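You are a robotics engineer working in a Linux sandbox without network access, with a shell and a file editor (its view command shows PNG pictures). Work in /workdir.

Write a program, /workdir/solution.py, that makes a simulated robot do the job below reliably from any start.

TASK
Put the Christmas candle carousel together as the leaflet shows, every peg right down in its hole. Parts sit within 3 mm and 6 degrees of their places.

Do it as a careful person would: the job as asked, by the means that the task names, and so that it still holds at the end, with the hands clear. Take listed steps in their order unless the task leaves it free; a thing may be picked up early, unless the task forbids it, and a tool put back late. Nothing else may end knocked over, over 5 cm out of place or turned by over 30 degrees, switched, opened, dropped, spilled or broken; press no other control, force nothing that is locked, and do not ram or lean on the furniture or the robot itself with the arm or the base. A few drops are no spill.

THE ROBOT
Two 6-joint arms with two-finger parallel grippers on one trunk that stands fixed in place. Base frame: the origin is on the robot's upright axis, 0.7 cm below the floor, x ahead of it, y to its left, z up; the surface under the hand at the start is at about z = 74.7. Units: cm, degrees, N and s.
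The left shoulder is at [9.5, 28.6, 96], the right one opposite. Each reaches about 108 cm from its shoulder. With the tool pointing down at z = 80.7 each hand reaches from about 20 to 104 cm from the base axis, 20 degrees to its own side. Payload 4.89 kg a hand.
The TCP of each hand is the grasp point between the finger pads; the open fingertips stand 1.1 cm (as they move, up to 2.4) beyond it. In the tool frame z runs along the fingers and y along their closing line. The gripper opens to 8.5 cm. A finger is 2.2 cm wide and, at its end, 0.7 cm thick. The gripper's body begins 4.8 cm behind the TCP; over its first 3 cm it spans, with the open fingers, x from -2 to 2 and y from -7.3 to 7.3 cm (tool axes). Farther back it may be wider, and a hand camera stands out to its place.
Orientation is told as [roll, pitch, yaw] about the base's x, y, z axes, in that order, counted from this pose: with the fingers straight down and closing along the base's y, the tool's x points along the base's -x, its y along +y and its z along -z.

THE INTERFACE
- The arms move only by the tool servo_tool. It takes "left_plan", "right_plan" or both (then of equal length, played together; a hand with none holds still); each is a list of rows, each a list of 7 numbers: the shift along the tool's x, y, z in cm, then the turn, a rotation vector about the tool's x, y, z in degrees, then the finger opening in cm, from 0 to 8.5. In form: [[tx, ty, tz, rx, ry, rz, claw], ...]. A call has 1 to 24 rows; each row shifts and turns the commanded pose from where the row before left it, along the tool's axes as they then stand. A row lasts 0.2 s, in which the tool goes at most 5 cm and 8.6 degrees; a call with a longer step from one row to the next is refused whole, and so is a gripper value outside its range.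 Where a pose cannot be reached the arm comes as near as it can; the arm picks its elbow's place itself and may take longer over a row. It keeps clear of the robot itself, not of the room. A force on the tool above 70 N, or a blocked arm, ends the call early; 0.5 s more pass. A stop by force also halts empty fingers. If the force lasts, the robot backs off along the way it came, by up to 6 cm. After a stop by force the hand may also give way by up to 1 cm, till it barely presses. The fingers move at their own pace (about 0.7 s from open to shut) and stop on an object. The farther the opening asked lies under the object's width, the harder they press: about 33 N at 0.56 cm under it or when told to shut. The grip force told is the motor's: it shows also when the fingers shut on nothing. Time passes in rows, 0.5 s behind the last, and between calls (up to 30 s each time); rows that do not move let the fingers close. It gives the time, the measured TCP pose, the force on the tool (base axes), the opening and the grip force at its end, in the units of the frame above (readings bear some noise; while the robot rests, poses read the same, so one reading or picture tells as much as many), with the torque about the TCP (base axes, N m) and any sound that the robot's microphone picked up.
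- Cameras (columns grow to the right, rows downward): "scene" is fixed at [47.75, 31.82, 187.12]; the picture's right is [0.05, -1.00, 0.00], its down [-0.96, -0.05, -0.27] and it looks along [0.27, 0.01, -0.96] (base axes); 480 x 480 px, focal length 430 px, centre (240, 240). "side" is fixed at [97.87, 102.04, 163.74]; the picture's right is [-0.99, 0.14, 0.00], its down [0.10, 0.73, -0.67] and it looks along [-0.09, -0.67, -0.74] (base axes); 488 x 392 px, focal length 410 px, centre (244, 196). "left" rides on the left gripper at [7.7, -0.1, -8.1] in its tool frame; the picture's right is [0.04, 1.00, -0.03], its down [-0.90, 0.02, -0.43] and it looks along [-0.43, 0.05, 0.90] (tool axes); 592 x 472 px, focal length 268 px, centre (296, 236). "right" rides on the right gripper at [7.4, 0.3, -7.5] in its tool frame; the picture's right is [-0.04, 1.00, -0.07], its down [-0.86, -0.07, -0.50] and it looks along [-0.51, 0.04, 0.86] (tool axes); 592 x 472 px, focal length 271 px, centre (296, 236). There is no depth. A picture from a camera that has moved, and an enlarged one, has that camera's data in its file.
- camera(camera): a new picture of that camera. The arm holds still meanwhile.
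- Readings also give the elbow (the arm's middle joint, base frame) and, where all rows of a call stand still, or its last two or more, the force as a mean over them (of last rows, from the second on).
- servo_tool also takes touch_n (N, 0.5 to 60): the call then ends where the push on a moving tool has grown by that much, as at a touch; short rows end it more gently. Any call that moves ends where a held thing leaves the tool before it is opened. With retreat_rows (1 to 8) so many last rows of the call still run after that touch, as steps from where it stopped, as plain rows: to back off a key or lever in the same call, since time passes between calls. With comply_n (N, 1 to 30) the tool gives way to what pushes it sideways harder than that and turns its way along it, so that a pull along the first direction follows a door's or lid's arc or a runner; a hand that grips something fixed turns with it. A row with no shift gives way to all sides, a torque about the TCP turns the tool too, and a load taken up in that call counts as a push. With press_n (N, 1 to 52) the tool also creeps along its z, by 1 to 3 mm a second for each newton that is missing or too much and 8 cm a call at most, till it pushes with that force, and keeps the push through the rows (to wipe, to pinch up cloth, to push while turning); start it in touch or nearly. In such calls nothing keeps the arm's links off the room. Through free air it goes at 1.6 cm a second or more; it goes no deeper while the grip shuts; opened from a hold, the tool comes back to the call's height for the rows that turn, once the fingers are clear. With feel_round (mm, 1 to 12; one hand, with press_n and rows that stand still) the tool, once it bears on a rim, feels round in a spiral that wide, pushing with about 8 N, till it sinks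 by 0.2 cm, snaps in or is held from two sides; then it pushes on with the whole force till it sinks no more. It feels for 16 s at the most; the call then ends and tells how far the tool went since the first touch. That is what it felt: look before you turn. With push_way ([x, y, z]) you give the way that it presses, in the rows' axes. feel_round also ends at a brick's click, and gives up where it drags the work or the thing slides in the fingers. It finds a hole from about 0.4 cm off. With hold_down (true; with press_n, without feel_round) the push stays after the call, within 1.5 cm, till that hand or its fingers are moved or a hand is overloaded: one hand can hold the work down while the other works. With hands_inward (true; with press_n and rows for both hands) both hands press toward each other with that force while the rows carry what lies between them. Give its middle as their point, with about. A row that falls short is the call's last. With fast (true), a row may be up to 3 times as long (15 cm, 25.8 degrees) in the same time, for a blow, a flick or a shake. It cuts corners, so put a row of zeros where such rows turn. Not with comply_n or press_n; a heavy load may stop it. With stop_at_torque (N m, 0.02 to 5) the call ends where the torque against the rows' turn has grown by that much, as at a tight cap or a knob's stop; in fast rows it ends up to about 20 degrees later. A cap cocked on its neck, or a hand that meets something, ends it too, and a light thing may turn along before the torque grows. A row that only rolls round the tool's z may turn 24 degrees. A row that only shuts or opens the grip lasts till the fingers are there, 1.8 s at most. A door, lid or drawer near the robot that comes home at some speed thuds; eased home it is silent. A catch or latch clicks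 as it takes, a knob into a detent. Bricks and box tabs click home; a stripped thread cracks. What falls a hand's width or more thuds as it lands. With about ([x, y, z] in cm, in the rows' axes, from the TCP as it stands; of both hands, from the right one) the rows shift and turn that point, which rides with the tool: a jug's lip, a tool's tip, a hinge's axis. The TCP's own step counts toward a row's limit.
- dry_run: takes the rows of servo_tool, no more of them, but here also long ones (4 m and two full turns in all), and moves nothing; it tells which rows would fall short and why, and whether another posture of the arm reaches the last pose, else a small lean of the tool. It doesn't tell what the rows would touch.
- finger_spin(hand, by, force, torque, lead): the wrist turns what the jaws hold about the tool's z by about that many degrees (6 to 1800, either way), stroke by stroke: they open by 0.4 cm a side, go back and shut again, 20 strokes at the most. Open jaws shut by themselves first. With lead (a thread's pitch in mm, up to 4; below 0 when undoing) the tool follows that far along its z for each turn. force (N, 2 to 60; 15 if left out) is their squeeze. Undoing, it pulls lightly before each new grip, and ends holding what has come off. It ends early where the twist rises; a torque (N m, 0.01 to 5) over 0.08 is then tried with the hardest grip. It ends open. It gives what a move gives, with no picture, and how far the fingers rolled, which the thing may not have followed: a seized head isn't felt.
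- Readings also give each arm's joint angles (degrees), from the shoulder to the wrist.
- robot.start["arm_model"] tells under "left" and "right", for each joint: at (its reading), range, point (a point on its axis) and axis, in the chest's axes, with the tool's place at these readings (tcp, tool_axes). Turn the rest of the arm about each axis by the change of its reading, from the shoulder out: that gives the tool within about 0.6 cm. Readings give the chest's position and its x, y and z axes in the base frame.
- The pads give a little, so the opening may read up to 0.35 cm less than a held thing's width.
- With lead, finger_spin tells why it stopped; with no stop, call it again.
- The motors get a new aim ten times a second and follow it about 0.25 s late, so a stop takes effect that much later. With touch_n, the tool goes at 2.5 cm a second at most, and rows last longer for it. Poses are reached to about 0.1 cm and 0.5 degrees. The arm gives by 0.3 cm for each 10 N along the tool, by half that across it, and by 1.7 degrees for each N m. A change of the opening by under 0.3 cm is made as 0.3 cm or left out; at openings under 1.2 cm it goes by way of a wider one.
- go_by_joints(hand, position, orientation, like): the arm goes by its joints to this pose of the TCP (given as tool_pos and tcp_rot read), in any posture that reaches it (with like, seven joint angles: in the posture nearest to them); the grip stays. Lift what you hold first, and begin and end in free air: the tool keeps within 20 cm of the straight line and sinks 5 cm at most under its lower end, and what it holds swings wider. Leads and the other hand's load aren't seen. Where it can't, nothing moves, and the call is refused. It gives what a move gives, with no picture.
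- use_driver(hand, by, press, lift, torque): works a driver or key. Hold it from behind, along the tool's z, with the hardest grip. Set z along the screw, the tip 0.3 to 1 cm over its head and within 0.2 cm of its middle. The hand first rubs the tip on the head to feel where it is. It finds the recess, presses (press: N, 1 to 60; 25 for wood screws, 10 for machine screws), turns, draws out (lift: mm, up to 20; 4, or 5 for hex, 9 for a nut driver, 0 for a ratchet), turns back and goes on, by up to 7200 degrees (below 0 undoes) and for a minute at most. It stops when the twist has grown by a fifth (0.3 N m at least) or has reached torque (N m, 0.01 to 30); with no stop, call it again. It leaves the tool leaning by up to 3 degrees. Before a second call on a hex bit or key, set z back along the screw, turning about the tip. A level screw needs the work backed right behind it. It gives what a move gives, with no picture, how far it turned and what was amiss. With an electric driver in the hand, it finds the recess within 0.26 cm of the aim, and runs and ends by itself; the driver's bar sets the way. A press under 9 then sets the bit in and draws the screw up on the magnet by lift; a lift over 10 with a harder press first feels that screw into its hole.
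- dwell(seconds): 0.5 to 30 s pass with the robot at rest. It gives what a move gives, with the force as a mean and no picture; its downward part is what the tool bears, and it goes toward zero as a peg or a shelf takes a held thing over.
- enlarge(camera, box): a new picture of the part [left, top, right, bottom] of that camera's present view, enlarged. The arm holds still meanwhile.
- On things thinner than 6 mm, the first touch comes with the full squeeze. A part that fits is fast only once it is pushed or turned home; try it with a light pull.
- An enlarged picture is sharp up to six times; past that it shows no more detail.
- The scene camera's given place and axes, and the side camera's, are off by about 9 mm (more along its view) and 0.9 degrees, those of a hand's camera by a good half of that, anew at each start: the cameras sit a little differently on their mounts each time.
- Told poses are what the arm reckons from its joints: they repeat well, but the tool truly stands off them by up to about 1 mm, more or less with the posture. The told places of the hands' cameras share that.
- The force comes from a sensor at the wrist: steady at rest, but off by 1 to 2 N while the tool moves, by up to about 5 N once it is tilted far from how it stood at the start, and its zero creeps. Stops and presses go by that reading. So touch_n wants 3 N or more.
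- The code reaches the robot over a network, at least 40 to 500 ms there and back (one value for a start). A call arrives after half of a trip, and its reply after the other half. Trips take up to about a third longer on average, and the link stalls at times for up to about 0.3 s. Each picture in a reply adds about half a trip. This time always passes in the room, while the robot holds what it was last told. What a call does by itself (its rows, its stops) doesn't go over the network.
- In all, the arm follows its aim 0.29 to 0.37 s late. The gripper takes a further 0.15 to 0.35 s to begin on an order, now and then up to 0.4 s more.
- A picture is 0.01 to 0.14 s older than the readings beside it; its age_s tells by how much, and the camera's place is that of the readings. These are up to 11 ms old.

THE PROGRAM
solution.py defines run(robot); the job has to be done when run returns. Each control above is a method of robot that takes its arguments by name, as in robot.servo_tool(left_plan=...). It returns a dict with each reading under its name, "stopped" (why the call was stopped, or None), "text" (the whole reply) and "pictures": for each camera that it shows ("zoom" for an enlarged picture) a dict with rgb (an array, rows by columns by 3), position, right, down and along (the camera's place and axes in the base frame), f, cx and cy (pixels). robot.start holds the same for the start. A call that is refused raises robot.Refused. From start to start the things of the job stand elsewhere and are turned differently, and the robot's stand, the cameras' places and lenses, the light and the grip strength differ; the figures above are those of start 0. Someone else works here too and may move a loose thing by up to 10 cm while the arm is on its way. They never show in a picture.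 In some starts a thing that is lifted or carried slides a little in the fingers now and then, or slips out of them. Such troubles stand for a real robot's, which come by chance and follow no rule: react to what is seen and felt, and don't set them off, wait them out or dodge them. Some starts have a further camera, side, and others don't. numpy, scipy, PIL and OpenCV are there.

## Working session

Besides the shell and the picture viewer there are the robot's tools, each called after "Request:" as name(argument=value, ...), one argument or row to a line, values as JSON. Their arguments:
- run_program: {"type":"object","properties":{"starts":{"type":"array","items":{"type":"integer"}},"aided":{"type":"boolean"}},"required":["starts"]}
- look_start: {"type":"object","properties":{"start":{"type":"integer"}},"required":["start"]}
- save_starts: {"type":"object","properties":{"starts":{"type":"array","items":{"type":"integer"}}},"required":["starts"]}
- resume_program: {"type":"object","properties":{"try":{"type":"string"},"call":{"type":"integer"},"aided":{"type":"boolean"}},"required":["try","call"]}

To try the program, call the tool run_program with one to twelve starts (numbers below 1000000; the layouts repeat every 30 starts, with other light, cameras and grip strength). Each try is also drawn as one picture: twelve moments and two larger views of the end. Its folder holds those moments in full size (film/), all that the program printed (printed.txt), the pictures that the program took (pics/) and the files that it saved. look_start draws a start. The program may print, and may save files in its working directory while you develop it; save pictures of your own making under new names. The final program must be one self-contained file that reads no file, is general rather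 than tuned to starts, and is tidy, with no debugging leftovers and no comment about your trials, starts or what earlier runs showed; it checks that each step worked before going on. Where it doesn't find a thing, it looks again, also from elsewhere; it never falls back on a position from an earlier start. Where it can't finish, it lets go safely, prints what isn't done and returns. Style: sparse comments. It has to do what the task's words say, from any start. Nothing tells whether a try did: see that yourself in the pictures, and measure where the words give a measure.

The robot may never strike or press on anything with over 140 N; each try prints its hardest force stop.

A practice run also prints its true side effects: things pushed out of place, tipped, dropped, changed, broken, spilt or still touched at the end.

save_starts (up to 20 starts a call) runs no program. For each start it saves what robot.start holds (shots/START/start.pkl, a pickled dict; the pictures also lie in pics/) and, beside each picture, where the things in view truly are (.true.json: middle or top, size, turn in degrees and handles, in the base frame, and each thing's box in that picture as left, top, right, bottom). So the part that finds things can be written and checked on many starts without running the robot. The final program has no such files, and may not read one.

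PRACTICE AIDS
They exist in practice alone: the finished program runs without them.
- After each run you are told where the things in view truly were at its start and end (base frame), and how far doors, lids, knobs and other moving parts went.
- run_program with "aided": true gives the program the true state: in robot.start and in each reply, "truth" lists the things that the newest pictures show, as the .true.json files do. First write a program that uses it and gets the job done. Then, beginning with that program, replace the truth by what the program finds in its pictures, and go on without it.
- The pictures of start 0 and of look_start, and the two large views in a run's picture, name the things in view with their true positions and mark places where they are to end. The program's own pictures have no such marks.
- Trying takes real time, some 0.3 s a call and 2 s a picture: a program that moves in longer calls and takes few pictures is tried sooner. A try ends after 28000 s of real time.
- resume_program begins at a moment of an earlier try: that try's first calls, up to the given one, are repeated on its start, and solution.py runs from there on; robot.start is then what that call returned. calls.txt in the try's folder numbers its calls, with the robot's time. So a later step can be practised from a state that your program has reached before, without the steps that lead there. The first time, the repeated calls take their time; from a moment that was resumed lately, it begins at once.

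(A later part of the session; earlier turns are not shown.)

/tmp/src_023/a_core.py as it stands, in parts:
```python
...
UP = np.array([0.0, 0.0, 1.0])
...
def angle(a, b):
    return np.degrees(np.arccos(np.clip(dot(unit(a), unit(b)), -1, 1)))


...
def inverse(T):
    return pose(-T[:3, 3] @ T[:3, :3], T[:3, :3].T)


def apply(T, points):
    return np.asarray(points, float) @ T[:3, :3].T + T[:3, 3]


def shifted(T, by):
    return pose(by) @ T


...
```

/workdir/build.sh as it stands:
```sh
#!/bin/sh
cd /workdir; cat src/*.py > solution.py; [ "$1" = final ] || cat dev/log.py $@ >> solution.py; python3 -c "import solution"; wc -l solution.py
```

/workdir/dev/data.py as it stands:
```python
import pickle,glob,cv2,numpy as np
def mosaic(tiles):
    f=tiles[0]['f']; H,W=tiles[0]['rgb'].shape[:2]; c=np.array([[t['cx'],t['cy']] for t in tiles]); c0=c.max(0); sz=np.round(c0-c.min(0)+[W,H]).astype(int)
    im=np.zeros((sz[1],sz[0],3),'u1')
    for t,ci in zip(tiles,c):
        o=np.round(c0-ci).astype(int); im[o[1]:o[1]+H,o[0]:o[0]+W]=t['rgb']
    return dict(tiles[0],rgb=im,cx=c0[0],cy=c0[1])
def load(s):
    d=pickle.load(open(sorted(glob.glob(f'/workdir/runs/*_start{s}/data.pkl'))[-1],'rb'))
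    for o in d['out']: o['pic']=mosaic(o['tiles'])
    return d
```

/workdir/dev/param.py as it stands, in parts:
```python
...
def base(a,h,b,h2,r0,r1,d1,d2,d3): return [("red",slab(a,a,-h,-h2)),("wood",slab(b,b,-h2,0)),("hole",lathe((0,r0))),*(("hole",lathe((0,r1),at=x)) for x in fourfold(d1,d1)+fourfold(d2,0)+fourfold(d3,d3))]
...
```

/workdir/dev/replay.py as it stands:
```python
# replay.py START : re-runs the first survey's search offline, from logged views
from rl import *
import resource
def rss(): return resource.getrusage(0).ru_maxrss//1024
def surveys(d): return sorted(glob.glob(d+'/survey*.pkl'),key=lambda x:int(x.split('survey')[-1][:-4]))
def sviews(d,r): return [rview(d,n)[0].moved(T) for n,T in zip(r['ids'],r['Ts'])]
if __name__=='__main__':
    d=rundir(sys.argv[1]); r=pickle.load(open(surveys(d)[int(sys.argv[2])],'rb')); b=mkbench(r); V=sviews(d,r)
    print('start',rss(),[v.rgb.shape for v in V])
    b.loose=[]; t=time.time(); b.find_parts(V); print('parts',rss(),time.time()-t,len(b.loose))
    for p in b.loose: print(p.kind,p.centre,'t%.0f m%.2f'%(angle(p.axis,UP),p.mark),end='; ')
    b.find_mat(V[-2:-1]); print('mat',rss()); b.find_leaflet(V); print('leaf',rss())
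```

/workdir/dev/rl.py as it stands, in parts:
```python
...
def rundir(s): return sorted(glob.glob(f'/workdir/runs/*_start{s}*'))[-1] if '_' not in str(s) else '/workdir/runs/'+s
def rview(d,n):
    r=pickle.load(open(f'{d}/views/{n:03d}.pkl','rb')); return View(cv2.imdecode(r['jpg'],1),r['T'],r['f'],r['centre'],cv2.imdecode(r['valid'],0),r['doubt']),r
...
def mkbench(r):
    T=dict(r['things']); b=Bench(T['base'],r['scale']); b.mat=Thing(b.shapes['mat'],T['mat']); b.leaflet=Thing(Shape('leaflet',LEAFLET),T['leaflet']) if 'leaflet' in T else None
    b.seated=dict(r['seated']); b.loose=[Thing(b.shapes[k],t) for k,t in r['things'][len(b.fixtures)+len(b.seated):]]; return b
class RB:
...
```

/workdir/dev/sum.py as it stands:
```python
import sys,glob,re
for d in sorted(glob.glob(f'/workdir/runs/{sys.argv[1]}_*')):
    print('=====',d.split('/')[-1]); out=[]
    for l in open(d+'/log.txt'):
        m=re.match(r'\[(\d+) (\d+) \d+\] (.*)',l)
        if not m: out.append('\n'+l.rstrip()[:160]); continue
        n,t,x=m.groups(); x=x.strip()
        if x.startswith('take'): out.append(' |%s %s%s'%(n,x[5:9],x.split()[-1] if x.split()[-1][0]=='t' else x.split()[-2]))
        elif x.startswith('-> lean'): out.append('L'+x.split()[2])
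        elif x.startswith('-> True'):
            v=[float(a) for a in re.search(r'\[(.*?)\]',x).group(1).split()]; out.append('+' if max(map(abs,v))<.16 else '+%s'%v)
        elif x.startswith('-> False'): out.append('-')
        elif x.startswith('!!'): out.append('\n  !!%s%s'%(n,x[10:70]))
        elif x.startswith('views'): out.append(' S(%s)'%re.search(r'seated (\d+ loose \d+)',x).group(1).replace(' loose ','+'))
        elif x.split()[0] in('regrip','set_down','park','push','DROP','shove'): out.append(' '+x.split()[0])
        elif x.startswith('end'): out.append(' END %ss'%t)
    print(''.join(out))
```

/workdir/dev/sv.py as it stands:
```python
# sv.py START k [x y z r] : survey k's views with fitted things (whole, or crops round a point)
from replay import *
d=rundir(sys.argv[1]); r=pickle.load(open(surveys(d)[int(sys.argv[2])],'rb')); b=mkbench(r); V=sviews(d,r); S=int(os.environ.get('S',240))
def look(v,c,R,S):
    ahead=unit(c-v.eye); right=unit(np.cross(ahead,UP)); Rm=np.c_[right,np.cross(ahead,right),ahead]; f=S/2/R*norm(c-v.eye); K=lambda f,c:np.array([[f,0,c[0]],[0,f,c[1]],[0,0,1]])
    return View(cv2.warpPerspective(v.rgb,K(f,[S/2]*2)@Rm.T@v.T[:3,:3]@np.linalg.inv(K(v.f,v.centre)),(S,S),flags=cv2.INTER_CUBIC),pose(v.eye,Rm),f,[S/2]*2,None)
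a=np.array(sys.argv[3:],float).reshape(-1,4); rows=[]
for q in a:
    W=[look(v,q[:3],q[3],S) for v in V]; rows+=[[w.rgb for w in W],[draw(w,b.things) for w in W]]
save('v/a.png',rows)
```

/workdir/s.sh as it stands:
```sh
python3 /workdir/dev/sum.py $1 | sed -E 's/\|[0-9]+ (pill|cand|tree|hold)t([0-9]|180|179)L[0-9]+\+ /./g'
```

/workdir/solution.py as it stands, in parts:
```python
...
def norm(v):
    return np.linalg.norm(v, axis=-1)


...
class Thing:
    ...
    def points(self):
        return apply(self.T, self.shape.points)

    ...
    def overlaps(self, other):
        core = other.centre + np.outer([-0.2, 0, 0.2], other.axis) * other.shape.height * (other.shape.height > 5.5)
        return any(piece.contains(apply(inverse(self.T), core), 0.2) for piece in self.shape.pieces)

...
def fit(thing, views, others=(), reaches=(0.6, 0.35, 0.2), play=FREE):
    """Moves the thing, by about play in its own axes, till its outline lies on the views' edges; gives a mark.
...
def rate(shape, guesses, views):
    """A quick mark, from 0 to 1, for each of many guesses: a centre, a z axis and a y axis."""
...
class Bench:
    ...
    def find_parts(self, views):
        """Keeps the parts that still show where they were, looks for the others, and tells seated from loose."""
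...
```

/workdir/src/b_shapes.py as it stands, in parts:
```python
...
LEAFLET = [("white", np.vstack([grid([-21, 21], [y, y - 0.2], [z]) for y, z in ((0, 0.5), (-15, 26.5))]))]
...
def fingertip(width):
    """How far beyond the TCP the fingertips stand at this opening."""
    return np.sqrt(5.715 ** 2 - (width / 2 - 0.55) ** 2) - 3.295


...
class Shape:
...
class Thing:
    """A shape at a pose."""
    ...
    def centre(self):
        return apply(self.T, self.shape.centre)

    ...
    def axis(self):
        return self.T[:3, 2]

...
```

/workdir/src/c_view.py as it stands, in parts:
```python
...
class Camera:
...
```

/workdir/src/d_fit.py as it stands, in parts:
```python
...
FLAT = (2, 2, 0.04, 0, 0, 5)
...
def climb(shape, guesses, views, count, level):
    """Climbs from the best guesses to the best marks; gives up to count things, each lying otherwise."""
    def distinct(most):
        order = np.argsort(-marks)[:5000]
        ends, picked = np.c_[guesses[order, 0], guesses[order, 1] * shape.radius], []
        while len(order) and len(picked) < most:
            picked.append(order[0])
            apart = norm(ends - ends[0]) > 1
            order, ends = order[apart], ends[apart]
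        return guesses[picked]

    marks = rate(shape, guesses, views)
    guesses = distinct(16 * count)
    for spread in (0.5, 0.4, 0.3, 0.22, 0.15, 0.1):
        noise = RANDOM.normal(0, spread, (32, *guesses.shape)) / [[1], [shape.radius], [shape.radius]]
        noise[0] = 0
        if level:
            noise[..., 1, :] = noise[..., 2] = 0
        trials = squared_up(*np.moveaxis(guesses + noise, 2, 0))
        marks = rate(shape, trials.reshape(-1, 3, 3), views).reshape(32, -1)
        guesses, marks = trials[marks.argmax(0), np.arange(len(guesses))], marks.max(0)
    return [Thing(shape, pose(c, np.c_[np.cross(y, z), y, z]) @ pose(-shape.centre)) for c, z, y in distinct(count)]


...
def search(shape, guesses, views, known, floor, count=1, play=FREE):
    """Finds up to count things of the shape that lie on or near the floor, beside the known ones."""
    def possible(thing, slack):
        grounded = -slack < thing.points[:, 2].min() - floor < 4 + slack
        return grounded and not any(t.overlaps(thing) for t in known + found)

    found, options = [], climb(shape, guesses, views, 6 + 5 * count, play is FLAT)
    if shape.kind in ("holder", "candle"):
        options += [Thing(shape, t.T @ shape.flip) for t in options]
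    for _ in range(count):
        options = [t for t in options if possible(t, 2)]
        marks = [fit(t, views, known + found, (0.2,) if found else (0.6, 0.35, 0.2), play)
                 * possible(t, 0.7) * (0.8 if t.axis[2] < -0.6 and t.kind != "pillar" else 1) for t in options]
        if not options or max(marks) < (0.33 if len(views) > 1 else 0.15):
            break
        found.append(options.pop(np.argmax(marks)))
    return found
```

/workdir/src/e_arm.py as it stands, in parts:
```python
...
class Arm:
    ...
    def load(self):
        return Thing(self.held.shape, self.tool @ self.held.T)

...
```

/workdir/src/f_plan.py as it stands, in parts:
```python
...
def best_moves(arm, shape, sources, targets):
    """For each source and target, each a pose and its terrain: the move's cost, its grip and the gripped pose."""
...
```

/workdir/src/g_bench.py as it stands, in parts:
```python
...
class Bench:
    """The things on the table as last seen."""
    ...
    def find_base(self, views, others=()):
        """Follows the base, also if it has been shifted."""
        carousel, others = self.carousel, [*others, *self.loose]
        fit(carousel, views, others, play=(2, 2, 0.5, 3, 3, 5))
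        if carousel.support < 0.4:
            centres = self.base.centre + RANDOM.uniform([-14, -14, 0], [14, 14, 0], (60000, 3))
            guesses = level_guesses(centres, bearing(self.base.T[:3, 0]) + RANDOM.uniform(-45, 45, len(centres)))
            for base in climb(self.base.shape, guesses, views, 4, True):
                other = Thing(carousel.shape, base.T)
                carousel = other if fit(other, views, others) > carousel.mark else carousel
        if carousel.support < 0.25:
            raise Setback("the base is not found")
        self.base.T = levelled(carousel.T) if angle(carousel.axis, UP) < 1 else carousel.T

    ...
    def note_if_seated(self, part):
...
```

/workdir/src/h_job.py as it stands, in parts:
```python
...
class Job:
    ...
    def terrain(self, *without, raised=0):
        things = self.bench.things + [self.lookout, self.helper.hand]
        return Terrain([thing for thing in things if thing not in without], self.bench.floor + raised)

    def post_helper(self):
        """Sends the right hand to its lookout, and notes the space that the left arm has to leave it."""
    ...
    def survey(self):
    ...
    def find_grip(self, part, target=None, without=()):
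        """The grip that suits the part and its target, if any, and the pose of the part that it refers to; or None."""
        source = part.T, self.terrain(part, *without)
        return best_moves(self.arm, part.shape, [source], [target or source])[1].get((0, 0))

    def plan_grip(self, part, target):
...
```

Request:
run_program(
  starts=[198,186,193,201,194],
  aided=true,
)

```text
start 198: the program ran to its end; ended at 852 s after 638 calls; force stops 0; side effects: cc tree2 was dropped, not set down; picture: runs/024_start198/film.png
truly, at the start (base frame, cm): carousel fan middle [111.2, 47.2, 76.9], turned -123.0 degrees; carousel roof middle [87.0, 44.0, 75.7], turned 23.0 degrees; snowman turntable middle [99.1, 32.3, 82.5], turned 123.0 degrees; carousel base middle [85.8, 24.8, 75.4], turned -142.0 degrees; carousel pillar middle [79.7, 8.8, 80.5], turned -138.0 degrees; candle holder middle [73.8, 33.0, 75.8], turned 90.0 degrees; carousel candle middle [75.3, 13.6, 77.6], turned -123.0 degrees; wooden fir tree middle [66.4, 0.0, 77.5], turned 30.0 degrees; carousel pillar middle [74.9, 4.4, 80.5], turned -121.0 degrees; candle holder middle [69.4, 29.1, 75.8], turned 110.0 degrees; carousel candle middle [70.5, 9.2, 77.6], turned 17.0 degrees; wooden fir tree middle [55.5, 7.6, 77.5], turned 40.0 degrees; carousel pillar middle [70.1, 0.1, 80.5], turned -61.0 degrees; candle holder middle [53.0, -1.7, 74.5], turned 91.0 degrees; carousel candle middle [65.8, 4.9, 77.6], turned -84.0 degrees; wooden fir tree middle [59.2, 10.6, 77.5], turned -108.0 degrees
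truly, at the end (base frame, cm): carousel fan middle [111.0, 47.2, 76.9], turned -124.0 degrees; carousel roof middle [42.1, -9.1, 74.6], turned -22.0 degrees; snowman turntable middle [82.0, 29.8, 83.4], turned 131.0 degrees; carousel base middle [81.9, 29.8, 75.4], turned -142.0 degrees; carousel pillar middle [81.3, 24.6, 81.2], turned 149.0 degrees; candle holder middle [48.2, 16.1, 74.7], turned 90.0 degrees; carousel candle middle [75.3, 13.6, 77.6], turned -123.0 degrees; wooden fir tree middle [86.2, 24.4, 78.4], turned -133.0 degrees; carousel pillar middle [82.6, 35.0, 81.2], turned -37.0 degrees; candle holder middle [60.6, -12.2, 74.7], turned 69.0 degrees; carousel candle middle [70.5, 9.2, 77.6], turned 17.0 degrees; wooden fir tree middle [77.7, 35.2, 78.4], turned -21.0 degrees; carousel pillar middle [76.8, 30.5, 81.2], turned -33.0 degrees; candle holder middle [53.0, -1.7, 74.5], turned 91.0 degrees; carousel candle middle [65.8, 4.9, 77.6], turned -84.0 degrees; wooden fir tree middle [58.4, 11.4, 75.5], turned 47.0 degrees
Looking again: the base can't be pushed on
Looking again: test drop
Looking again: the tree can't be pushed on
Looking again: the tree can't be pushed on
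Looking again: the tree can't be gripped
Looking again: the tree can't be gripped
Looking again: the tree can't be gripped
Looking again: the tree can't be gripped
Looking again: the tree can't be gripped
Not done: tree, holder, holder, holder, holder, candle, candle, candle, candle, roof, fan

start 186: the program ran to its end; ended at 999 s after 656 calls; force stops 0; side effects: none; picture: runs/024_start186/film.png
truly, at the start (base frame, cm): carousel fan middle [102.6, 64.8, 78.4], turned -140.0 degrees; carousel roof middle [77.1, 61.6, 77.2], turned -54.0 degrees; snowman turntable middle [87.2, 47.7, 84.2], turned -132.0 degrees; carousel base middle [75.2, 34.3, 76.9], turned -117.0 degrees; carousel pillar middle [72.0, 14.6, 81.9], turned 33.0 degrees; candle holder middle [63.0, 42.7, 77.3], turned -63.0 degrees; carousel candle middle [65.7, 20.8, 79.1], turned 178.0 degrees; wooden fir tree middle [71.7, 10.6, 77.9], turned -156.0 degrees; carousel pillar middle [66.8, 11.4, 82.1], turned 146.0 degrees; candle holder middle [58.6, 41.2, 75.9], turned -120.0 degrees; carousel candle middle [58.6, 16.1, 79.1], turned -178.0 degrees; wooden fir tree middle [59.0, 34.5, 79.0], turned -160.0 degrees; carousel pillar middle [62.7, 6.1, 82.1], turned 45.0 degrees; candle holder middle [36.9, 8.6, 76.1], turned -147.0 degrees; carousel candle middle [55.2, 11.6, 79.1], turned -54.0 degrees; wooden fir tree middle [44.2, 2.7, 77.9], turned 143.0 degrees
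truly, at the end (base frame, cm): carousel fan middle [75.2, 34.3, 94.5], turned -135.0 degrees; carousel roof middle [75.3, 34.3, 89.1], turned -117.0 degrees; snowman turntable middle [75.2, 34.3, 85.2], turned -147.0 degrees; carousel base middle [75.3, 34.3, 76.9], turned -117.0 degrees; carousel pillar middle [76.9, 29.1, 82.9], turned -9.0 degrees; candle holder middle [78.3, 24.9, 78.2], turned 15.0 degrees; carousel candle middle [65.9, 31.3, 81.4], turned -177.0 degrees; wooden fir tree middle [81.6, 31.0, 80.0], turned 30.0 degrees; carousel pillar middle [80.4, 35.9, 82.9], turned 166.0 degrees; candle holder middle [84.6, 37.3, 78.2], turned -68.0 degrees; carousel candle middle [84.6, 37.3, 81.4], turned 152.0 degrees; wooden fir tree middle [78.5, 40.6, 80.0], turned 74.0 degrees; carousel pillar middle [70.1, 32.6, 82.9], turned 70.0 degrees; candle holder middle [65.9, 31.3, 78.2], turned -141.0 degrees; carousel candle middle [72.2, 43.6, 81.4], turned -83.0 degrees; wooden fir tree middle [68.9, 37.5, 80.0], turned -90.0 degrees
Looking again: test drop
Looking again: test drop
Looking again: test drop
Looking again: test drop
The carousel is complete.

start 193: the program ran to its end; ended at 853 s after 582 calls; force stops 0; side effects: none; picture: runs/024_start193/film.png
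truly, at the start (base frame, cm): carousel fan middle [109.0, 59.9, 78.3], turned -163.0 degrees; carousel roof middle [88.1, 56.2, 77.2], turned -14.0 degrees; snowman turntable middle [94.7, 41.8, 84.5], turned 103.0 degrees; carousel base middle [79.4, 32.7, 76.9], turned -133.0 degrees; carousel pillar middle [74.2, 14.3, 82.0], turned -116.0 degrees; candle holder middle [40.4, 20.8, 76.1], turned -108.0 degrees; carousel candle middle [67.6, 20.9, 79.1], turned -113.0 degrees; wooden fir tree middle [65.9, 23.9, 79.0], turned -146.0 degrees; carousel pillar middle [65.7, 12.5, 82.0], turned 167.0 degrees; candle holder middle [71.5, 44.3, 77.3], turned 167.0 degrees; carousel candle middle [62.8, 15.9, 79.1], turned 52.0 degrees; wooden fir tree middle [50.7, 30.9, 75.9], turned 44.0 degrees; carousel pillar middle [63.1, 6.2, 82.2], turned -70.0 degrees; candle holder middle [50.1, 16.8, 77.3], turned -82.0 degrees; carousel candle middle [55.7, 11.4, 79.1], turned 159.0 degrees; wooden fir tree middle [64.8, 39.0, 79.0], turned 168.0 degrees
truly, at the end (base frame, cm): carousel fan middle [79.4, 32.7, 94.9], turned 173.0 degrees; carousel roof middle [79.4, 32.7, 89.4], turned -43.0 degrees; snowman turntable middle [79.4, 32.7, 85.3], turned 101.0 degrees; carousel base middle [79.4, 32.7, 76.9], turned -133.0 degrees; carousel pillar middle [79.2, 38.2, 83.0], turned -27.0 degrees; candle holder middle [69.3, 32.4, 78.2], turned 43.0 degrees; carousel candle middle [69.3, 32.4, 81.5], turned -101.0 degrees; wooden fir tree middle [74.4, 27.4, 80.0], turned -56.0 degrees; carousel pillar middle [85.0, 32.9, 83.0], turned -179.0 degrees; candle holder middle [79.7, 22.6, 78.2], turned -94.0 degrees; carousel candle middle [79.2, 42.8, 81.5], turned 136.0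 degrees; wooden fir tree middle [84.4, 38.1, 80.0], turned 136.0 degrees; carousel pillar middle [79.5, 27.1, 83.0], turned -113.0 degrees; candle holder middle [89.5, 33.0, 78.2], turned -35.0 degrees; carousel candle middle [89.5, 33.0, 81.5], turned 161.0 degrees; wooden fir tree middle [84.7, 27.7, 80.0], turned -67.0 degrees
Looking again: test drop
Looking again: test drop
The carousel is complete.

start 201: the program ran to its end; ended at 953 s after 746 calls; force stops 0; side effects: none; picture: runs/024_start201/film.png
truly, at the start (base frame, cm): carousel fan middle [106.2, 55.6, 77.8], turned -127.0 degrees; carousel roof middle [75.9, 42.4, 76.7], turned 11.0 degrees; snowman turntable middle [96.3, 36.7, 83.8], turned 127.0 degrees; carousel base middle [82.4, 23.6, 76.4], turned -133.0 degrees; carousel pillar middle [74.3, 12.8, 81.5], turned -69.0 degrees; candle holder middle [60.9, 22.0, 76.8], turned -99.0 degrees; carousel candle middle [69.7, 17.5, 78.6], turned 134.0 degrees; wooden fir tree middle [69.1, 26.9, 78.5], turned 80.0 degrees; carousel pillar middle [67.9, 10.3, 81.3], turned 143.0 degrees; candle holder middle [51.9, 25.7, 75.7], turned -151.0 degrees; carousel candle middle [65.0, 12.8, 78.6], turned -26.0 degrees; wooden fir tree middle [51.4, 3.3, 76.5], turned -88.0 degrees; carousel pillar middle [65.0, 3.5, 81.5], turned -135.0 degrees; candle holder middle [38.2, 8.8, 75.7], turned 130.0 degrees; carousel candle middle [60.4, 8.2, 78.6], turned -82.0 degrees; wooden fir tree middle [58.3, 11.5, 78.5], turned -37.0 degrees
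truly, at the end (base frame, cm): carousel fan middle [79.5, 26.4, 93.7], turned -133.0 degrees; carousel roof middle [79.5, 26.4, 88.4], turned -43.0 degrees; snowman turntable middle [79.4, 26.5, 84.5], turned 124.0 degrees; carousel base middle [79.5, 26.4, 76.4], turned -133.0 degrees; carousel pillar middle [84.8, 26.6, 82.3], turned -58.0 degrees; candle holder middle [79.8, 16.8, 77.7], turned -9.0 degrees; carousel candle middle [79.8, 16.8, 80.8], turned 67.0 degrees; wooden fir tree middle [74.3, 31.2, 79.4], turned 81.0 degrees; carousel pillar middle [74.1, 26.2, 82.3], turned 159.0 degrees; candle holder middle [69.8, 26.1, 77.7], turned -135.0 degrees; carousel candle middle [89.1, 26.7, 80.8], turned -36.0 degrees; wooden fir tree middle [84.6, 21.6, 79.4], turned 110.0 degrees; carousel pillar middle [79.6, 21.1, 82.3], turned 154.0 degrees; candle holder middle [79.1, 36.1, 77.7], turned 81.0 degrees; carousel candle middle [79.0, 36.2, 80.8], turned -5.0 degrees; wooden fir tree middle [84.2, 31.6, 79.4], turned -137.0 degrees
Looking again: test drop
Looking again: test drop
Looking again: a holder is not found
Looking again: test drop
The carousel is complete.

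start 194: the program ran to its end; ended at 775 s after 593 calls; force stops 0; side effects: none; picture: runs/024_start194/film.png
truly, at the start (base frame, cm): carousel fan middle [99.0, 64.6, 78.2], turned -115.0 degrees; carousel roof middle [78.2, 57.6, 77.1], turned 3.0 degrees; snowman turntable middle [97.7, 37.4, 82.5], turned -160.0 degrees; carousel base middle [74.6, 35.0, 76.8], turned -120.0 degrees; carousel pillar middle [70.3, 16.2, 82.0], turned -133.0 degrees; candle holder middle [67.5, 47.4, 77.2], turned 28.0 degrees; carousel candle middle [62.6, 21.5, 79.0], turned 157.0 degrees; wooden fir tree middle [43.0, 3.2, 77.8], turned -156.0 degrees; carousel pillar middle [67.8, 9.0, 81.8], turned -173.0 degrees; candle holder middle [37.7, 10.1, 77.2], turned 3.0 degrees; carousel candle middle [60.8, 15.3, 79.0], turned 98.0 degrees; wooden fir tree middle [50.4, 2.0, 78.9], turned 70.0 degrees; carousel pillar middle [61.7, 5.9, 82.0], turned -130.0 degrees; candle holder middle [51.4, 29.9, 77.2], turned -110.0 degrees; carousel candle middle [54.9, 12.6, 79.0], turned -94.0 degrees; wooden fir tree middle [38.2, 17.4, 77.8], turned 104.0 degrees
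truly, at the end (base frame, cm): carousel fan middle [74.6, 34.9, 94.5], turned -138.0 degrees; carousel roof middle [74.7, 34.9, 89.1], turned -30.0 degrees; snowman turntable middle [74.6, 35.0, 85.1], turned -133.0 degrees; carousel base middle [74.6, 35.0, 76.8], turned -120.0 degrees; carousel pillar middle [73.2, 40.2, 82.8], turned -175.0 degrees; candle holder middle [84.2, 37.6, 78.1], turned 36.0 degrees; carousel candle middle [65.0, 32.4, 81.3], turned 160.0 degrees; wooden fir tree middle [78.1, 41.2, 79.9], turned 63.0 degrees; carousel pillar middle [79.8, 36.4, 82.8], turned -157.0 degrees; candle holder middle [72.0, 44.5, 78.1], turned -42.0 degrees; carousel candle middle [77.2, 25.4, 81.3], turned 64.0 degrees; wooden fir tree middle [68.3, 38.5, 79.9], turned -26.0 degrees; carousel pillar middle [69.4, 33.5, 82.8], turned -105.0 degrees; candle holder middle [65.0, 32.4, 78.1], turned -104.0 degrees; carousel candle middle [84.2, 37.6, 81.3], turned 139.0 degrees; wooden fir tree middle [71.0, 28.8, 79.9], turned -162.0 degrees
Looking again: test drop
Looking again: test drop
Looking again: test drop
The carousel is complete.
```

```bash
cd /workdir && ./s.sh 024 | cut -c1-700; d=runs/024_start198; grep -n "shove\|push \|SETBACK\|touch_n': 18" $d/log.txt | cut -c1-160 | tail -32; grep -A3 "push tree" $d/log.txt | cut -c1-160; python3 - <<'E'
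import sys; sys.path.insert(0,'dev')
from replay import *
d=rundir(198)
for k,f in enumerate(surveys(d)):
    b=mkbench(pickle.load(open(f,'rb')))
    print(k,f[-14:],[(apply(inverse(b.mat.T),t.centre).round(1).tolist(),(t.axis@b.mat.T[:3,:3]).round(2).tolist()) for t in b.loose if t.kind=='tree' and t.axis[2]<.9])
for t in b.loose: print(t.kind,apply(inverse(b.mat.T),t.centre).round(1),(t.axis@b.mat.T[:3,:3]).round(2))
print(apply(inverse(b.mat.T),b.base.centre))
E
```

```text
===== 024_start186
 S(0+19) |61 turnt0L0+ .....|151 treet1L10 DROP S(6+13) ..|233 treet99L90 regrip |251 treet71L40+ |268 holdt0L0 DROP S(9+10) |321 holdt0L0 DROP S(9+10) ...|417 holdt48L20+ ....S(17+2) |533 rooft1L0+ |548 fan@t1L25 DROP S(18+1) |600 fan@t9L35+ S(19+0) END 999s
===== 024_start193
 S(0+19) |61 turnt0L10+ ....|135 treet0L9 DROP S(5+14) ..|214 treet99L85 regrip |233 treet71L35+ |250 treet109L95 regrip |268 treet71L30+ ..|317 holdt47L10+ |332 holdt109L100 regrip |350 holdt71L40+ ....S(17+2) |465 rooft1L0+ |480 fan@t0L40 DROP S(18+1) |529 fan@t0L40+ S(19+0) END 853s
===== 024_start194
 S(0+19) |59 turnt23L30+ .....|149 treet0L10 DROP S(6+13) ..|230 treet56L65 regrip |248 treet71L40+ |265 holdt2L0 DROP S(9+10) |315 holdt0L5 DROP S(9+10) ...|408 holdt45L30+ ....S(17+2) |523 rooft0L0+ |538 fan@t0L15+ S(19+0) END 775s
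===== 024_start198
 S(0+19) push park |61 rooft1L0 set_down push park |72 holdt1L0 set_down push park |84 holdt1L0 set_down push
  !!100 the base can't be pushed on S(0+19) push S(0+19) |186 turnt0L15+ ....|260 treet1L15 DROP S(5+14) ..|342 treet99L95 regrip |361 treet71L45-+ shove push
  !!388 the tree can't be pushed on S(8+11) shove push
  !!432 the tree can't be pushed on S(8+11) shove shove S(8+11) shove shove S(8+11) shove shove S(8+11) shove shove S(8+11) shove shove END 852s
===== 024_start201
 S(0+18) push park |59 rooft1L0 set_down push park |70 treet1L0 set_down push S(0+18) |126 turnt0L10+ ....|200 treet0L10 DROP S(5+13) ..|280 treet100L95 regrip |298 treet71L40+ |315 treet100L100 regrip |333 treet71L15+ ..|380 holdt1L0 DROP S(11+7) |430 holdt47L10+ S(12+7) |483 holdt49L60 regrip |500 holdt71L30-+[-0.21, 0.02, 0.09] ..|558 candt1L5+[0.0, -0.03, -0.17] .S(17+2) |627 rooft0L0+ |642 fan@t0L30 DROP S(18+1) |692 fan@t1L30+ S(19+0) END 953s
9:[61 52 124] push base@[85.8 24.9 75.4] t0    
23:[72 102 178] push base@[85.8 24.9 75.4] t0    
36:[84 125 211] push base@[85.8 24.9 75.4] t0    
50:[96 145 240] push base@[85.8 24.9 75.4] t0    
52:[100 156 252]    servo {'touch_n': 18} stopped in row 9 ( F [-0.4, 1.0, 0.2] w 8.52
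53:[100 156 252] !! SETBACK the base can't be pushed on 
63:[141 184 303] push base@[84.9 26.  75.4] t0    
65:[144 201 320]    servo {'touch_n': 18}  F [2.6, -3.1, 2.0] w 8.52
226:[384 548 893] shove tree@[60.8 13.3 75.6] t99 
227:[384 548 917] push tree@[60.8 13.3 75.6] t99    
229:[388 589 964]    servo {'touch_n': 18} stopped in row 13  F [0.8, 1.8, 3.4] w 0.0
230:[388 589 964] !! SETBACK the tree can't be pushed on 
236:[429 616 1031] shove tree@[58.9 11.9 75.5] t99 
237:[429 616 1037] push tree@[58.9 11.9 75.5] t99    
239:[432 639 1058]    servo {'touch_n': 18} stopped in row 9 ( F [-0.3, 0.9, 0.1] w 0.0
240:[432 639 1058] !! SETBACK the tree can't be pushed on 
246:[473 666 1110] shove tree@[58.4 11.4 75.5] t100 
247:[473 666 1113] shove tree@[58.4 11.4 75.5] t100 
253:[514 708 1181] shove tree@[58.4 11.4 75.5] t99 
254:[514 708 1184] shove tree@[58.4 11.4 75.5] t99 
260:[555 749 1246] shove tree@[58.4 11.4 75.5] t99 
261:[555 749 1250] shove tree@[58.4 11.4 75.5] t99 
267:[596 792 1321] shove tree@[58.4 11.4 75.5] t99 
268:[596 792 1324] shove tree@[58.4 11.4 75.5] t99 
274:[637 834 1398] shove tree@[58.4 11.4 75.6] t99 
275:[637 834 1401] shove tree@[58.4 11.4 75.6] t99 
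[384 548 917] push tree@[60.8 13.3 75.6] t99    
[387 586 956]    servo {'touch_n': 6}  F [0.3, 1.0, 1.0] w 0.0
[388 589 964]    servo {'touch_n': 18} stopped in row 13  F [0.8, 1.8, 3.4] w 0.0
[388 589 964] !! SETBACK the tree can't be pushed on 
--
[429 616 1037] push tree@[58.9 11.9 75.5] t99    
[431 636 1054]    servo {'touch_n': 6}  F [0.1, 1.1, 0.2] w 0.0
[432 639 1058]    servo {'touch_n': 18} stopped in row 9 ( F [-0.3, 0.9, 0.1] w 0.0
[432 639 1058] !! SETBACK the tree can't be pushed on 
0 8/survey61.pkl [([-46.3, 12.3, -0.1], [-0.97, 0.17, -0.16])]
1 /survey141.pkl [([-46.2, 12.3, -0.1], [-0.97, 0.17, -0.16])]
2 /survey186.pkl [([-46.2, 12.3, -0.1], [-0.97, 0.18, -0.16])]
3 /survey312.pkl [([-46.3, 12.3, -0.1], [-0.97, 0.17, -0.16]), ([-26.6, 6.3, 1.1], [0.9, -0.41, -0.16])]
4 /survey429.pkl [([-29.0, 6.6, 1.0], [0.75, -0.65, -0.15])]
5 /survey473.pkl [([-29.7, 6.6, 1.1], [0.73, -0.66, -0.17])]
6 /survey514.pkl [([-29.7, 6.6, 1.0], [0.73, -0.66, -0.16])]
7 /survey555.pkl [([-29.7, 6.5, 1.0], [0.73, -0.67, -0.16])]
8 /survey596.pkl [([-29.7, 6.5, 1.1], [0.73, -0.66, -0.16])]
9 /survey637.pkl [([-29.7, 6.6, 1.1], [0.73, -0.66, -0.16])]
fan [33.4 -2.5  2.2] [0.03 0.   1.  ]
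candle [-15.7  -3.2   2.9] [-0.03 -0.01  1.  ]
candle [-28.7  -3.3   2.9] [0.01 0.01 1.  ]
candle [-22.2  -3.3   2.8] [-0.01 -0.    1.  ]
candle [-35.9  -1.3   2.9] [0.01 0.01 1.  ]
holder [-48.8  -7.1   0.1] [-0. -0.  1.]
holder [-42.6   0.6  -0.1] [-0.73 -0.05  0.69]
roof [-55.6   2.4   0.1] [-0.01 -0.    1.  ]
holder [-44.  -12.4   0.1] [-0. -0.  1.]
holder [-34.1  17.    0.2] [0.01 0.01 1.  ]
tree [-29.7   6.6   1.1] [ 0.73 -0.66 -0.16]
[0.14 4.27 0.92]
```

```bash
cd /workdir && python3 - <<'E'
import sys,re,glob; sys.path.insert(0,'dev'); from ed import sub
sub('h','''        source = part.T, self.terrain(part, *without)
        return best_moves(self.arm, part.shape, [source], [target or source])[1].get((0, 0))
''','''        terrain = self.terrain(part, *without)
        # A part that is only to be shifted may be pinched with the fingertips resting on what lies beside it.
        for leeway in [0] if target else [0, 0.35]:
            source = shifted(part.T, UP * leeway), terrain
            move = best_moves(self.arm, part.shape, [source], [target or source])[1].get((0, 0))
            if move:
                return move[0], shifted(move[1], -UP * leeway)
        return None
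''')
E
./build.sh final; cat dev/replay.py; cat > dev/mkresume.py <<'E'
# mkresume.py START CALL > /tmp/r.py : shim that takes over the state of that survey
from rl import *
import base64
d=rundir(sys.argv[1]); r=pickle.load(open(f'{d}/survey{sys.argv[2]}.pkl','rb')); err={}
for n in r['ids']: x=rview(d,n)[1]; err[x['cam']]=x['error']
print(f'''
import base64,pickle
_r,_err=pickle.loads(base64.b64decode({base64.b64encode(pickle.dumps((r,err)))!r}))
def _ga(s):
    r=_r; T=dict(r['things']); b=s.bench=Bench(T['base'],r['scale']); b.mat=Thing(b.shapes['mat'],T['mat']); b.leaflet=Thing(Shape('leaflet',LEAFLET),T['leaflet'])
    b.seated=dict(r['seated']); b.loose=[Thing(b.shapes[k],t) for k,t in r['things'][len(b.fixtures)+len(b.seated):]]
    for c in (s.wrist,s.scene,s.observer): c.error=_err[c.name]
    s.post_helper(); s.survey()
Job.get_acquainted=_ga
_ci=Camera.__init__
def _c2(s,robot,name,*a,**k):
    if name not in robot.start['pictures']: robot.start['pictures'].update(robot.camera(camera=name)['pictures'])
    _ci(s,robot,name,*a,**k)
Camera.__init__=_c2
''')
E
cd dev; python3 - <<'E'
from replay import *
d=rundir(198); rb=RB(d)
for n in (312,429,473):
    j=Job(rb); b=j.bench=mkbench(pickle.load(open(f'{d}/survey{n}.pkl','rb')))
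    def go(T): j.helper.tool=T
    j.helper.go=go; j.post_helper()
    for t in b.loose:
        if t.kind=='tree' and t.axis[2]<.9 and t.centre[0]>50:
            m=j.find_grip(t); print(n,m and (angle(m[0].T[:3,2],-UP),m[0].width,m[0].contact,apply(inverse(b.mat.T)@m[1]@m[0].T,UP*fingertip(m[0].width)),angle((m[1]@m[0].T)[:3,2],-UP)))
d=rundir(201)
for k,f in enumerate(surveys(d)):
    b=mkbench(pickle.load(open(f,'rb')))
    print(k,f[-14:],[(t.centre.round(1).tolist(),round(angle(t.axis,UP))) for t in b.loose if t.kind=='holder'])
E
```

```text
1703 solution.py
# replay.py START : re-runs the first survey's search offline, from logged views
from rl import *
import resource
def rss(): return resource.getrusage(0).ru_maxrss//1024
def surveys(d): return sorted(glob.glob(d+'/survey*.pkl'),key=lambda x:int(x.split('survey')[-1][:-4]))
def sviews(d,r): return [rview(d,n)[0].moved(T) for n,T in zip(r['ids'],r['Ts'])]
if __name__=='__main__':
    d=rundir(sys.argv[1]); r=pickle.load(open(surveys(d)[int(sys.argv[2])],'rb')); b=mkbench(r); V=sviews(d,r)
    print('start',rss(),[v.rgb.shape for v in V])
    b.loose=[]; t=time.time(); b.find_parts(V); print('parts',rss(),time.time()-t,len(b.loose))
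    for p in b.loose: print(p.kind,p.centre,'t%.0f m%.2f'%(angle(p.axis,UP),p.mark),end='; ')
    b.find_mat(V[-2:-1]); print('mat',rss()); b.find_leaflet(V); print('leaf',rss())
312 (np.float64(100.0), np.float64(2.2904331541995746), np.float64(0.9), array([-27.72,   6.83,   0.98]), np.float64(0.7139586090172197))
429 (np.float64(100.0), np.float64(2.2904331541995746), np.float64(0.9), array([-29.88,   7.34,   0.92]), np.float64(1.2625960782954235))
473 (np.float64(100.0), np.float64(2.2904331541995746), np.float64(0.9), array([-30.62,   7.37,   0.96]), np.float64(0.4117308326023171))
0 1/survey59.pkl [([51.8, 25.6, 75.7], 2), ([38.2, 8.7, 75.8], 1), ([60.9, 22.0, 76.9], 1)]
1 /survey126.pkl [([51.8, 25.6, 75.7], 1), ([38.2, 8.7, 75.8], 0), ([60.9, 22.0, 76.9], 1)]
2 /survey250.pkl [([51.8, 25.6, 75.7], 1), ([38.2, 8.7, 75.8], 0), ([60.9, 22.0, 76.9], 1)]
3 /survey430.pkl [([53.0, 26.3, 75.5], 47)]
4 /survey483.pkl [([63.4, 15.3, 76.7], 49)]
5 /survey627.pkl []
6 /survey692.pkl []
7 /survey745.pkl []
```

```bash
cd /workdir && S=200 python3 dev/sv.py 201 2 63.4 15.3 76.7 5
```

```text
(no output)
```

View /workdir/v/a.png

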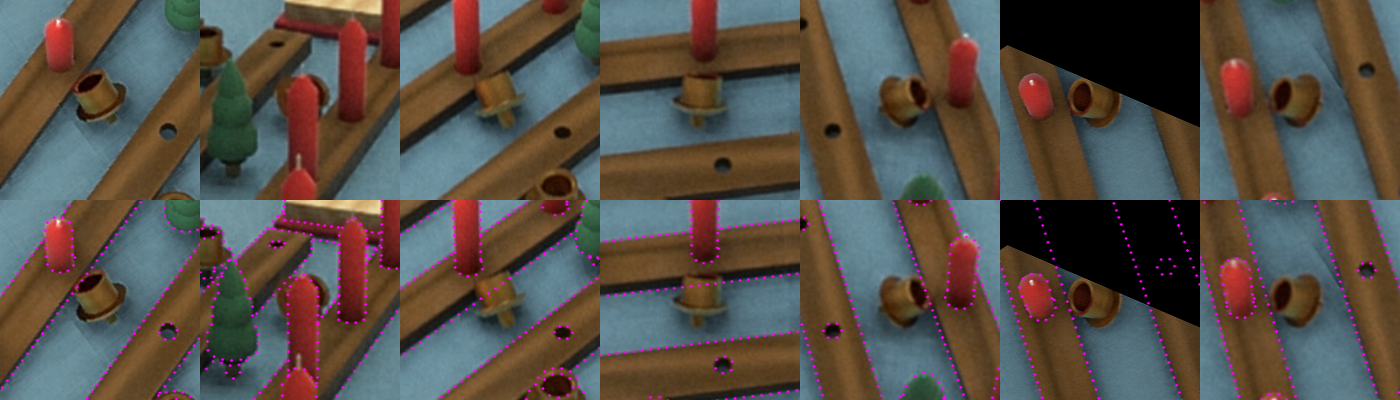

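```bash
cd /workdir/dev && cat > t14.py <<'E'
from replay import *
import solution as S
d=rundir(sys.argv[1]); true=[t for t in mkbench(pickle.load(open(surveys(d)[4],'rb'))).loose if t.kind=='holder'][0]
r=pickle.load(open(surveys(d)[int(sys.argv[2])],'rb')); b=mkbench(r); V=sviews(d,r)
t=Thing(true.shape,true.T); print('fit',fit(t,V,b.things),'rate',rate(t.shape,np.array([[t.centre,t.axis,t.T[:3,1]]]),V),'overlap',[o.kind for o in b.things if o.overlaps(t)],t.points[:,2].min()-b.floor)
cl=S.climb
def c(shape,g,views,count,level):
    m=rate(shape,g,views); near=norm(g[:,0]-t.centre)<1; 
    o=cl(shape,g,views,count,level)
    print(shape.kind,len(g),'near',near.sum(),'best near',m[near].max(initial=0).round(2),'rank',(m>m[near].max(initial=0)).sum(),'cells',len(np.unique(g[:,0,:2].round(),axis=0)),[(round(norm(x.centre-t.centre),1),round(angle(x.axis,t.axis))) for x in o if norm(x.centre-t.centre)<3])
    return o
S.climb=c
for i in range(4):
    b=mkbench(r); t0=time.time(); b.find_parts(V); print(len(b.loose),time.time()-t0)
E
python3 t14.py 201 2
```

```text
fit 0.5179256215854702 rate [0.49] overlap [] 1.1519517394273322
13 3.696697473526001
13 3.755819797515869
13 4.003590106964111
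13 3.790659189224243
```

```bash
cd /workdir/dev && head -8 common.py; sed -i 's/^import solution as S/import common as S/' t14.py; python3 t14.py 201 2
```

```text
import sys,time,glob,os; sys.path.insert(0,'/workdir/dev')
from data import *
for f in sorted(glob.glob('/workdir/src/*.py')): exec(compile(open(f).read(),f,'exec'))
np.set_printoptions(suppress=True,linewidth=200,precision=2)
COLOUR_NAMES.append('grey')
SS=[60,61,62,63,68,69,70,73,74,75,76,80,82,84,87]
NAMES={'wooden fir tree':'tree','carousel candle':'candle','candle holder':'holder','carousel pillar':'pillar','carousel roof':'roof','carousel base':'base','carousel fan':'fan','snowman turntable':'turntable'}
def mk(o):
fit 0.5179256215854702 rate [0.49] overlap [] 1.1519517394273322
holder 50000 near 397 best near 0.31 rank 31 cells 793 []
13 4.423195123672485
holder 50000 near 410 best near 0.42 rank 1 cells 814 []
13 4.300573825836182
holder 50000 near 381 best near 0.38 rank 3 cells 800 []
13 4.055309295654297
holder 50000 near 408 best near 0.41 rank 1 cells 799 []
13 4.273273944854736
```

```bash
cd /workdir/dev && sed -i 's/^    return o/    print([(x.centre.round().tolist(),round(float(rate(shape,np.array([[x.centre,x.axis,x.T[:3,1]]]),views)[0]),2)) for x in o[:11]]); return o/; s/range(4)/range(2)/' t14.py; python3 t14.py 201 2; cd ..; python3 - <<'E'
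import sys,re,glob; sys.path.insert(0,'dev'); from ed import sub
sub('d','''    """Climbs from the best guesses to the best marks; gives up to count things, each lying otherwise."""''','''    """Climbs from so many of the best guesses; gives things that each lie otherwise, the best first."""''')
sub('d','''    def distinct(most):''','''    def distinct():''')
sub('d','''len(picked) < most''','''len(picked) < count''')
sub('d','''distinct(16 * count)''','''distinct()''')
sub('d','''in distinct(count)]''','''in distinct()]''')
sub('d','''    found, options = [], climb(shape, guesses, views, 6 + 5 * count, play is FLAT)
''','''    found, most = [], 6 + 5 * count
    options = climb(shape, guesses, views, 16 * most, play is FLAT)
    options = list(itertools.islice((t for t in options if possible(t, 2)), most))
''')
sub('g','''climb(self.base.shape, guesses, views, 4, True)''','''climb(self.base.shape, guesses, views, 64, True)[:4]''')
E
cd dev; python3 t14.py 201 2 | cut -c1-200
```

```text
fit 0.5179256215854702 rate [0.49] overlap [] 1.1519517394273322
holder 50000 near 397 best near 0.31 rank 31 cells 793 []
[([38.0, 9.0, 76.0], 0.77), ([52.0, 26.0, 76.0], 0.76), ([52.0, 26.0, 76.0], 0.69), ([38.0, 9.0, 76.0], 0.67), ([38.0, 9.0, 76.0], 0.64), ([61.0, 22.0, 77.0], 0.64), ([38.0, 9.0, 76.0], 0.63), ([52.0, 26.0, 76.0], 0.63), ([52.0, 26.0, 76.0], 0.6), ([38.0, 9.0, 76.0], 0.59), ([38.0, 9.0, 76.0], 0.54)]
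13 4.679543972015381
holder 50000 near 410 best near 0.42 rank 1 cells 814 []
[([38.0, 9.0, 76.0], 0.77), ([52.0, 26.0, 76.0], 0.75), ([38.0, 9.0, 76.0], 0.69), ([38.0, 9.0, 76.0], 0.66), ([52.0, 26.0, 76.0], 0.65), ([52.0, 26.0, 76.0], 0.64), ([38.0, 9.0, 76.0], 0.62), ([38.0, 9.0, 76.0], 0.59), ([61.0, 22.0, 76.0], 0.57), ([52.0, 26.0, 76.0], 0.55), ([52.0, 25.0, 76.0], 0.54)]
13 4.445574045181274
fit 0.5179256215854702 rate [0.49] overlap [] 1.1519517394273322
holder 50000 near 397 best near 0.31 rank 31 cells 793 [(np.float64(0.0), 2), (np.float64(0.3), 73), (np.float64(0.6), 84), (np.float64(0.5), 141), (np.float64(0.4), 137), (np.float64(0.8), 94)]
[([38.0, 9.0, 76.0], 0.77), ([52.0, 26.0, 76.0], 0.76), ([52.0, 26.0, 76.0], 0.69), ([38.0, 9.0, 76.0], 0.67), ([38.0, 9.0, 76.0], 0.64), ([61.0, 22.0, 77.0], 0.64), ([38.0, 9.0, 76.0], 0.63), ([52.0,
14 5.350381135940552
holder 50000 near 410 best near 0.42 rank 1 cells 814 [(np.float64(0.1), 0), (np.float64(0.3), 72), (np.float64(0.6), 89), (np.float64(0.6), 144), (np.float64(0.4), 79), (np.float64(0.2), 85), (np.flo
[([38.0, 9.0, 76.0], 0.77), ([52.0, 26.0, 76.0], 0.75), ([38.0, 9.0, 76.0], 0.69), ([38.0, 9.0, 76.0], 0.66), ([52.0, 26.0, 76.0], 0.65), ([52.0, 26.0, 76.0], 0.64), ([38.0, 9.0, 76.0], 0.62), ([38.0,
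14 5.2796790599823
```

```bash
cd /workdir && python3 - <<'E'
import sys,re,glob; sys.path.insert(0,'dev'); from ed import sub
sub('g','''            if missing > 0:
''','''            while missing > 0:
''')
sub('g','''if not self.note_if_seated(part)]
        self.fresh''','''if not self.note_if_seated(part)]
                missing = missing - len(found) if found else 0
        self.fresh''')
E
cd dev; cat > t15.py <<'E'
from replay import *
for d in sorted(glob.glob('/workdir/runs/01[789]_start*')+glob.glob('/workdir/runs/02[014]_start*'))[int(sys.argv[1])::2]:
    r=pickle.load(open(surveys(d)[0],'rb')); b=mkbench(r); V=sviews(d,r); old=b.loose; b.loose=[]; t=time.time(); b.find_parts(V)
    odd=[(p.kind,p.centre.round(),round(p.mark,2)) for p in b.loose if not any(o.kind==p.kind and norm(o.centre-p.centre)<.4 and angle(o.axis,p.axis)%172<8 for o in old)]
    print(d[-12:],len(old),len(b.loose),'%.0fs'%(time.time()-t),'min mark %.2f'%min(p.mark for p in b.loose),odd,flush=True)
E
(python3 t15.py 0 > /tmp/a0 & python3 t15.py 1 > /tmp/a1; wait); sort /tmp/a0 /tmp/a1
```

```text
017_start151 19 19 29s min mark 0.56 []
017_start153 19 19 30s min mark 0.58 []
017_start155 19 19 25s min mark 0.65 []
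017_start170 19 19 23s min mark 0.53 []
018_start158 19 19 22s min mark 0.51 []
018_start164 19 19 22s min mark 0.52 []
018_start184 19 19 22s min mark 0.56 []
019_start173 19 19 22s min mark 0.56 []
019_start176 19 19 24s min mark 0.51 []
019_start179 19 19 24s min mark 0.61 []
020_start182 19 19 24s min mark 0.46 []
020_start196 19 19 24s min mark 0.50 []
021_start181 19 19 23s min mark 0.59 []
021_start189 19 19 24s min mark 0.47 []
021_start205 19 19 25s min mark 0.60 []
024_start193 19 19 25s min mark 0.58 []
024_start198 19 19 26s min mark 0.59 []Traceback (most recent call last):
  File "/workdir/dev/t15.py", line 3, in <module>
    r=pickle.load(open(surveys(d)[0],'rb')); b=mkbench(r); V=sviews(d,r); old=b.loose; b.loose=[]; t=time.time(); b.find_parts(V)
                       ~~~~~~~~~~^^^
IndexError: list index out of range
```

```bash
cd /workdir/dev; sed -i 's/^    r=pickle/    if not surveys(d): continue\n    r=pickle/' t15.py; python3 t15.py 0; python3 mkresume.py 198 473 > /tmp/r.py; cd ..; ./build.sh /tmp/r.py
```

```text
017_start151 19 19 27s min mark 0.56 []
017_start156 19 19 28s min mark 0.57 []
018_start157 19 19 27s min mark 0.60 []
018_start162 19 19 30s min mark 0.65 []
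018_start168 19 19 31s min mark 0.59 []
019_start171 19 19 30s min mark 0.63 []
019_start175 19 19 30s min mark 0.62 []
019_start177 19 19 30s min mark 0.62 []
020_start180 19 19 30s min mark 0.56 []
020_start190 19 19 28s min mark 0.63 []
020_start202 19 19 28s min mark 0.55 []
021_start187 19 19 28s min mark 0.53 []
021_start198 19 19 27s min mark 0.60 []
024_start186 19 19 28s min mark 0.63 []
024_start194 19 19 28s min mark 0.59 []
024_start201 18 19 31s min mark 0.46 [('holder', array([ 64., -19.,  80.]), np.float64(0.46))]
1792 solution.py
```

Request:
resume_program(
  try="024_start198",
  call=473,
  aided=true,
)

```text
start 198: the program ran to its end; ended at 1318 s after 484 calls; force stops 0; side effects: none; picture: runs/025_start198/film.png
truly, at the start (base frame, cm): carousel fan middle [111.2, 47.2, 76.9], turned -123.0 degrees; carousel roof middle [87.0, 44.0, 75.7], turned 23.0 degrees; snowman turntable middle [99.1, 32.3, 82.5], turned 123.0 degrees; carousel base middle [85.8, 24.8, 75.4], turned -142.0 degrees; carousel pillar middle [79.7, 8.8, 80.5], turned -138.0 degrees; candle holder middle [73.8, 33.0, 75.8], turned 90.0 degrees; carousel candle middle [75.3, 13.6, 77.6], turned -123.0 degrees; wooden fir tree middle [66.4, 0.0, 77.5], turned 30.0 degrees; carousel pillar middle [74.9, 4.4, 80.5], turned -121.0 degrees; candle holder middle [69.4, 29.1, 75.8], turned 110.0 degrees; carousel candle middle [70.5, 9.2, 77.6], turned 17.0 degrees; wooden fir tree middle [55.5, 7.6, 77.5], turned 40.0 degrees; carousel pillar middle [70.1, 0.1, 80.5], turned -61.0 degrees; candle holder middle [53.0, -1.7, 74.5], turned 91.0 degrees; carousel candle middle [65.8, 4.9, 77.6], turned -84.0 degrees; wooden fir tree middle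 [59.2, 10.6, 77.5], turned -108.0 degrees
truly, at the end (base frame, cm): carousel fan middle [81.9, 29.8, 92.4], turned -124.0 degrees; carousel roof middle [82.0, 29.8, 87.7], turned 37.0 degrees; snowman turntable middle [82.0, 29.8, 83.4], turned 131.0 degrees; carousel base middle [82.0, 29.8, 75.4], turned -142.0 degrees; carousel pillar middle [81.3, 24.6, 81.2], turned 149.0 degrees; candle holder middle [80.8, 20.4, 76.7], turned -167.0 degrees; carousel candle middle [72.5, 31.0, 79.8], turned -116.0 degrees; wooden fir tree middle [86.2, 24.4, 78.4], turned -133.0 degrees; carousel pillar middle [82.6, 35.0, 81.2], turned -37.0 degrees; candle holder middle [91.4, 28.6, 76.7], turned 64.0 degrees; carousel candle middle [83.1, 39.2, 79.8], turned -38.0 degrees; wooden fir tree middle [77.7, 35.2, 78.4], turned -21.0 degrees; carousel pillar middle [76.8, 30.5, 81.2], turned -33.0 degrees; candle holder middle [83.1, 39.3, 76.7], turned 104.0 degrees; carousel candle middle [91.4, 28.6, 79.8], turned -44.0 degrees; wooden fir tree middle [87.5, 34.1, 78.4], turned 65.0 degrees
Looking again: the holder has slipped out of the fingers
Looking again: the holder has slipped out of the fingers
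The carousel is complete.
```

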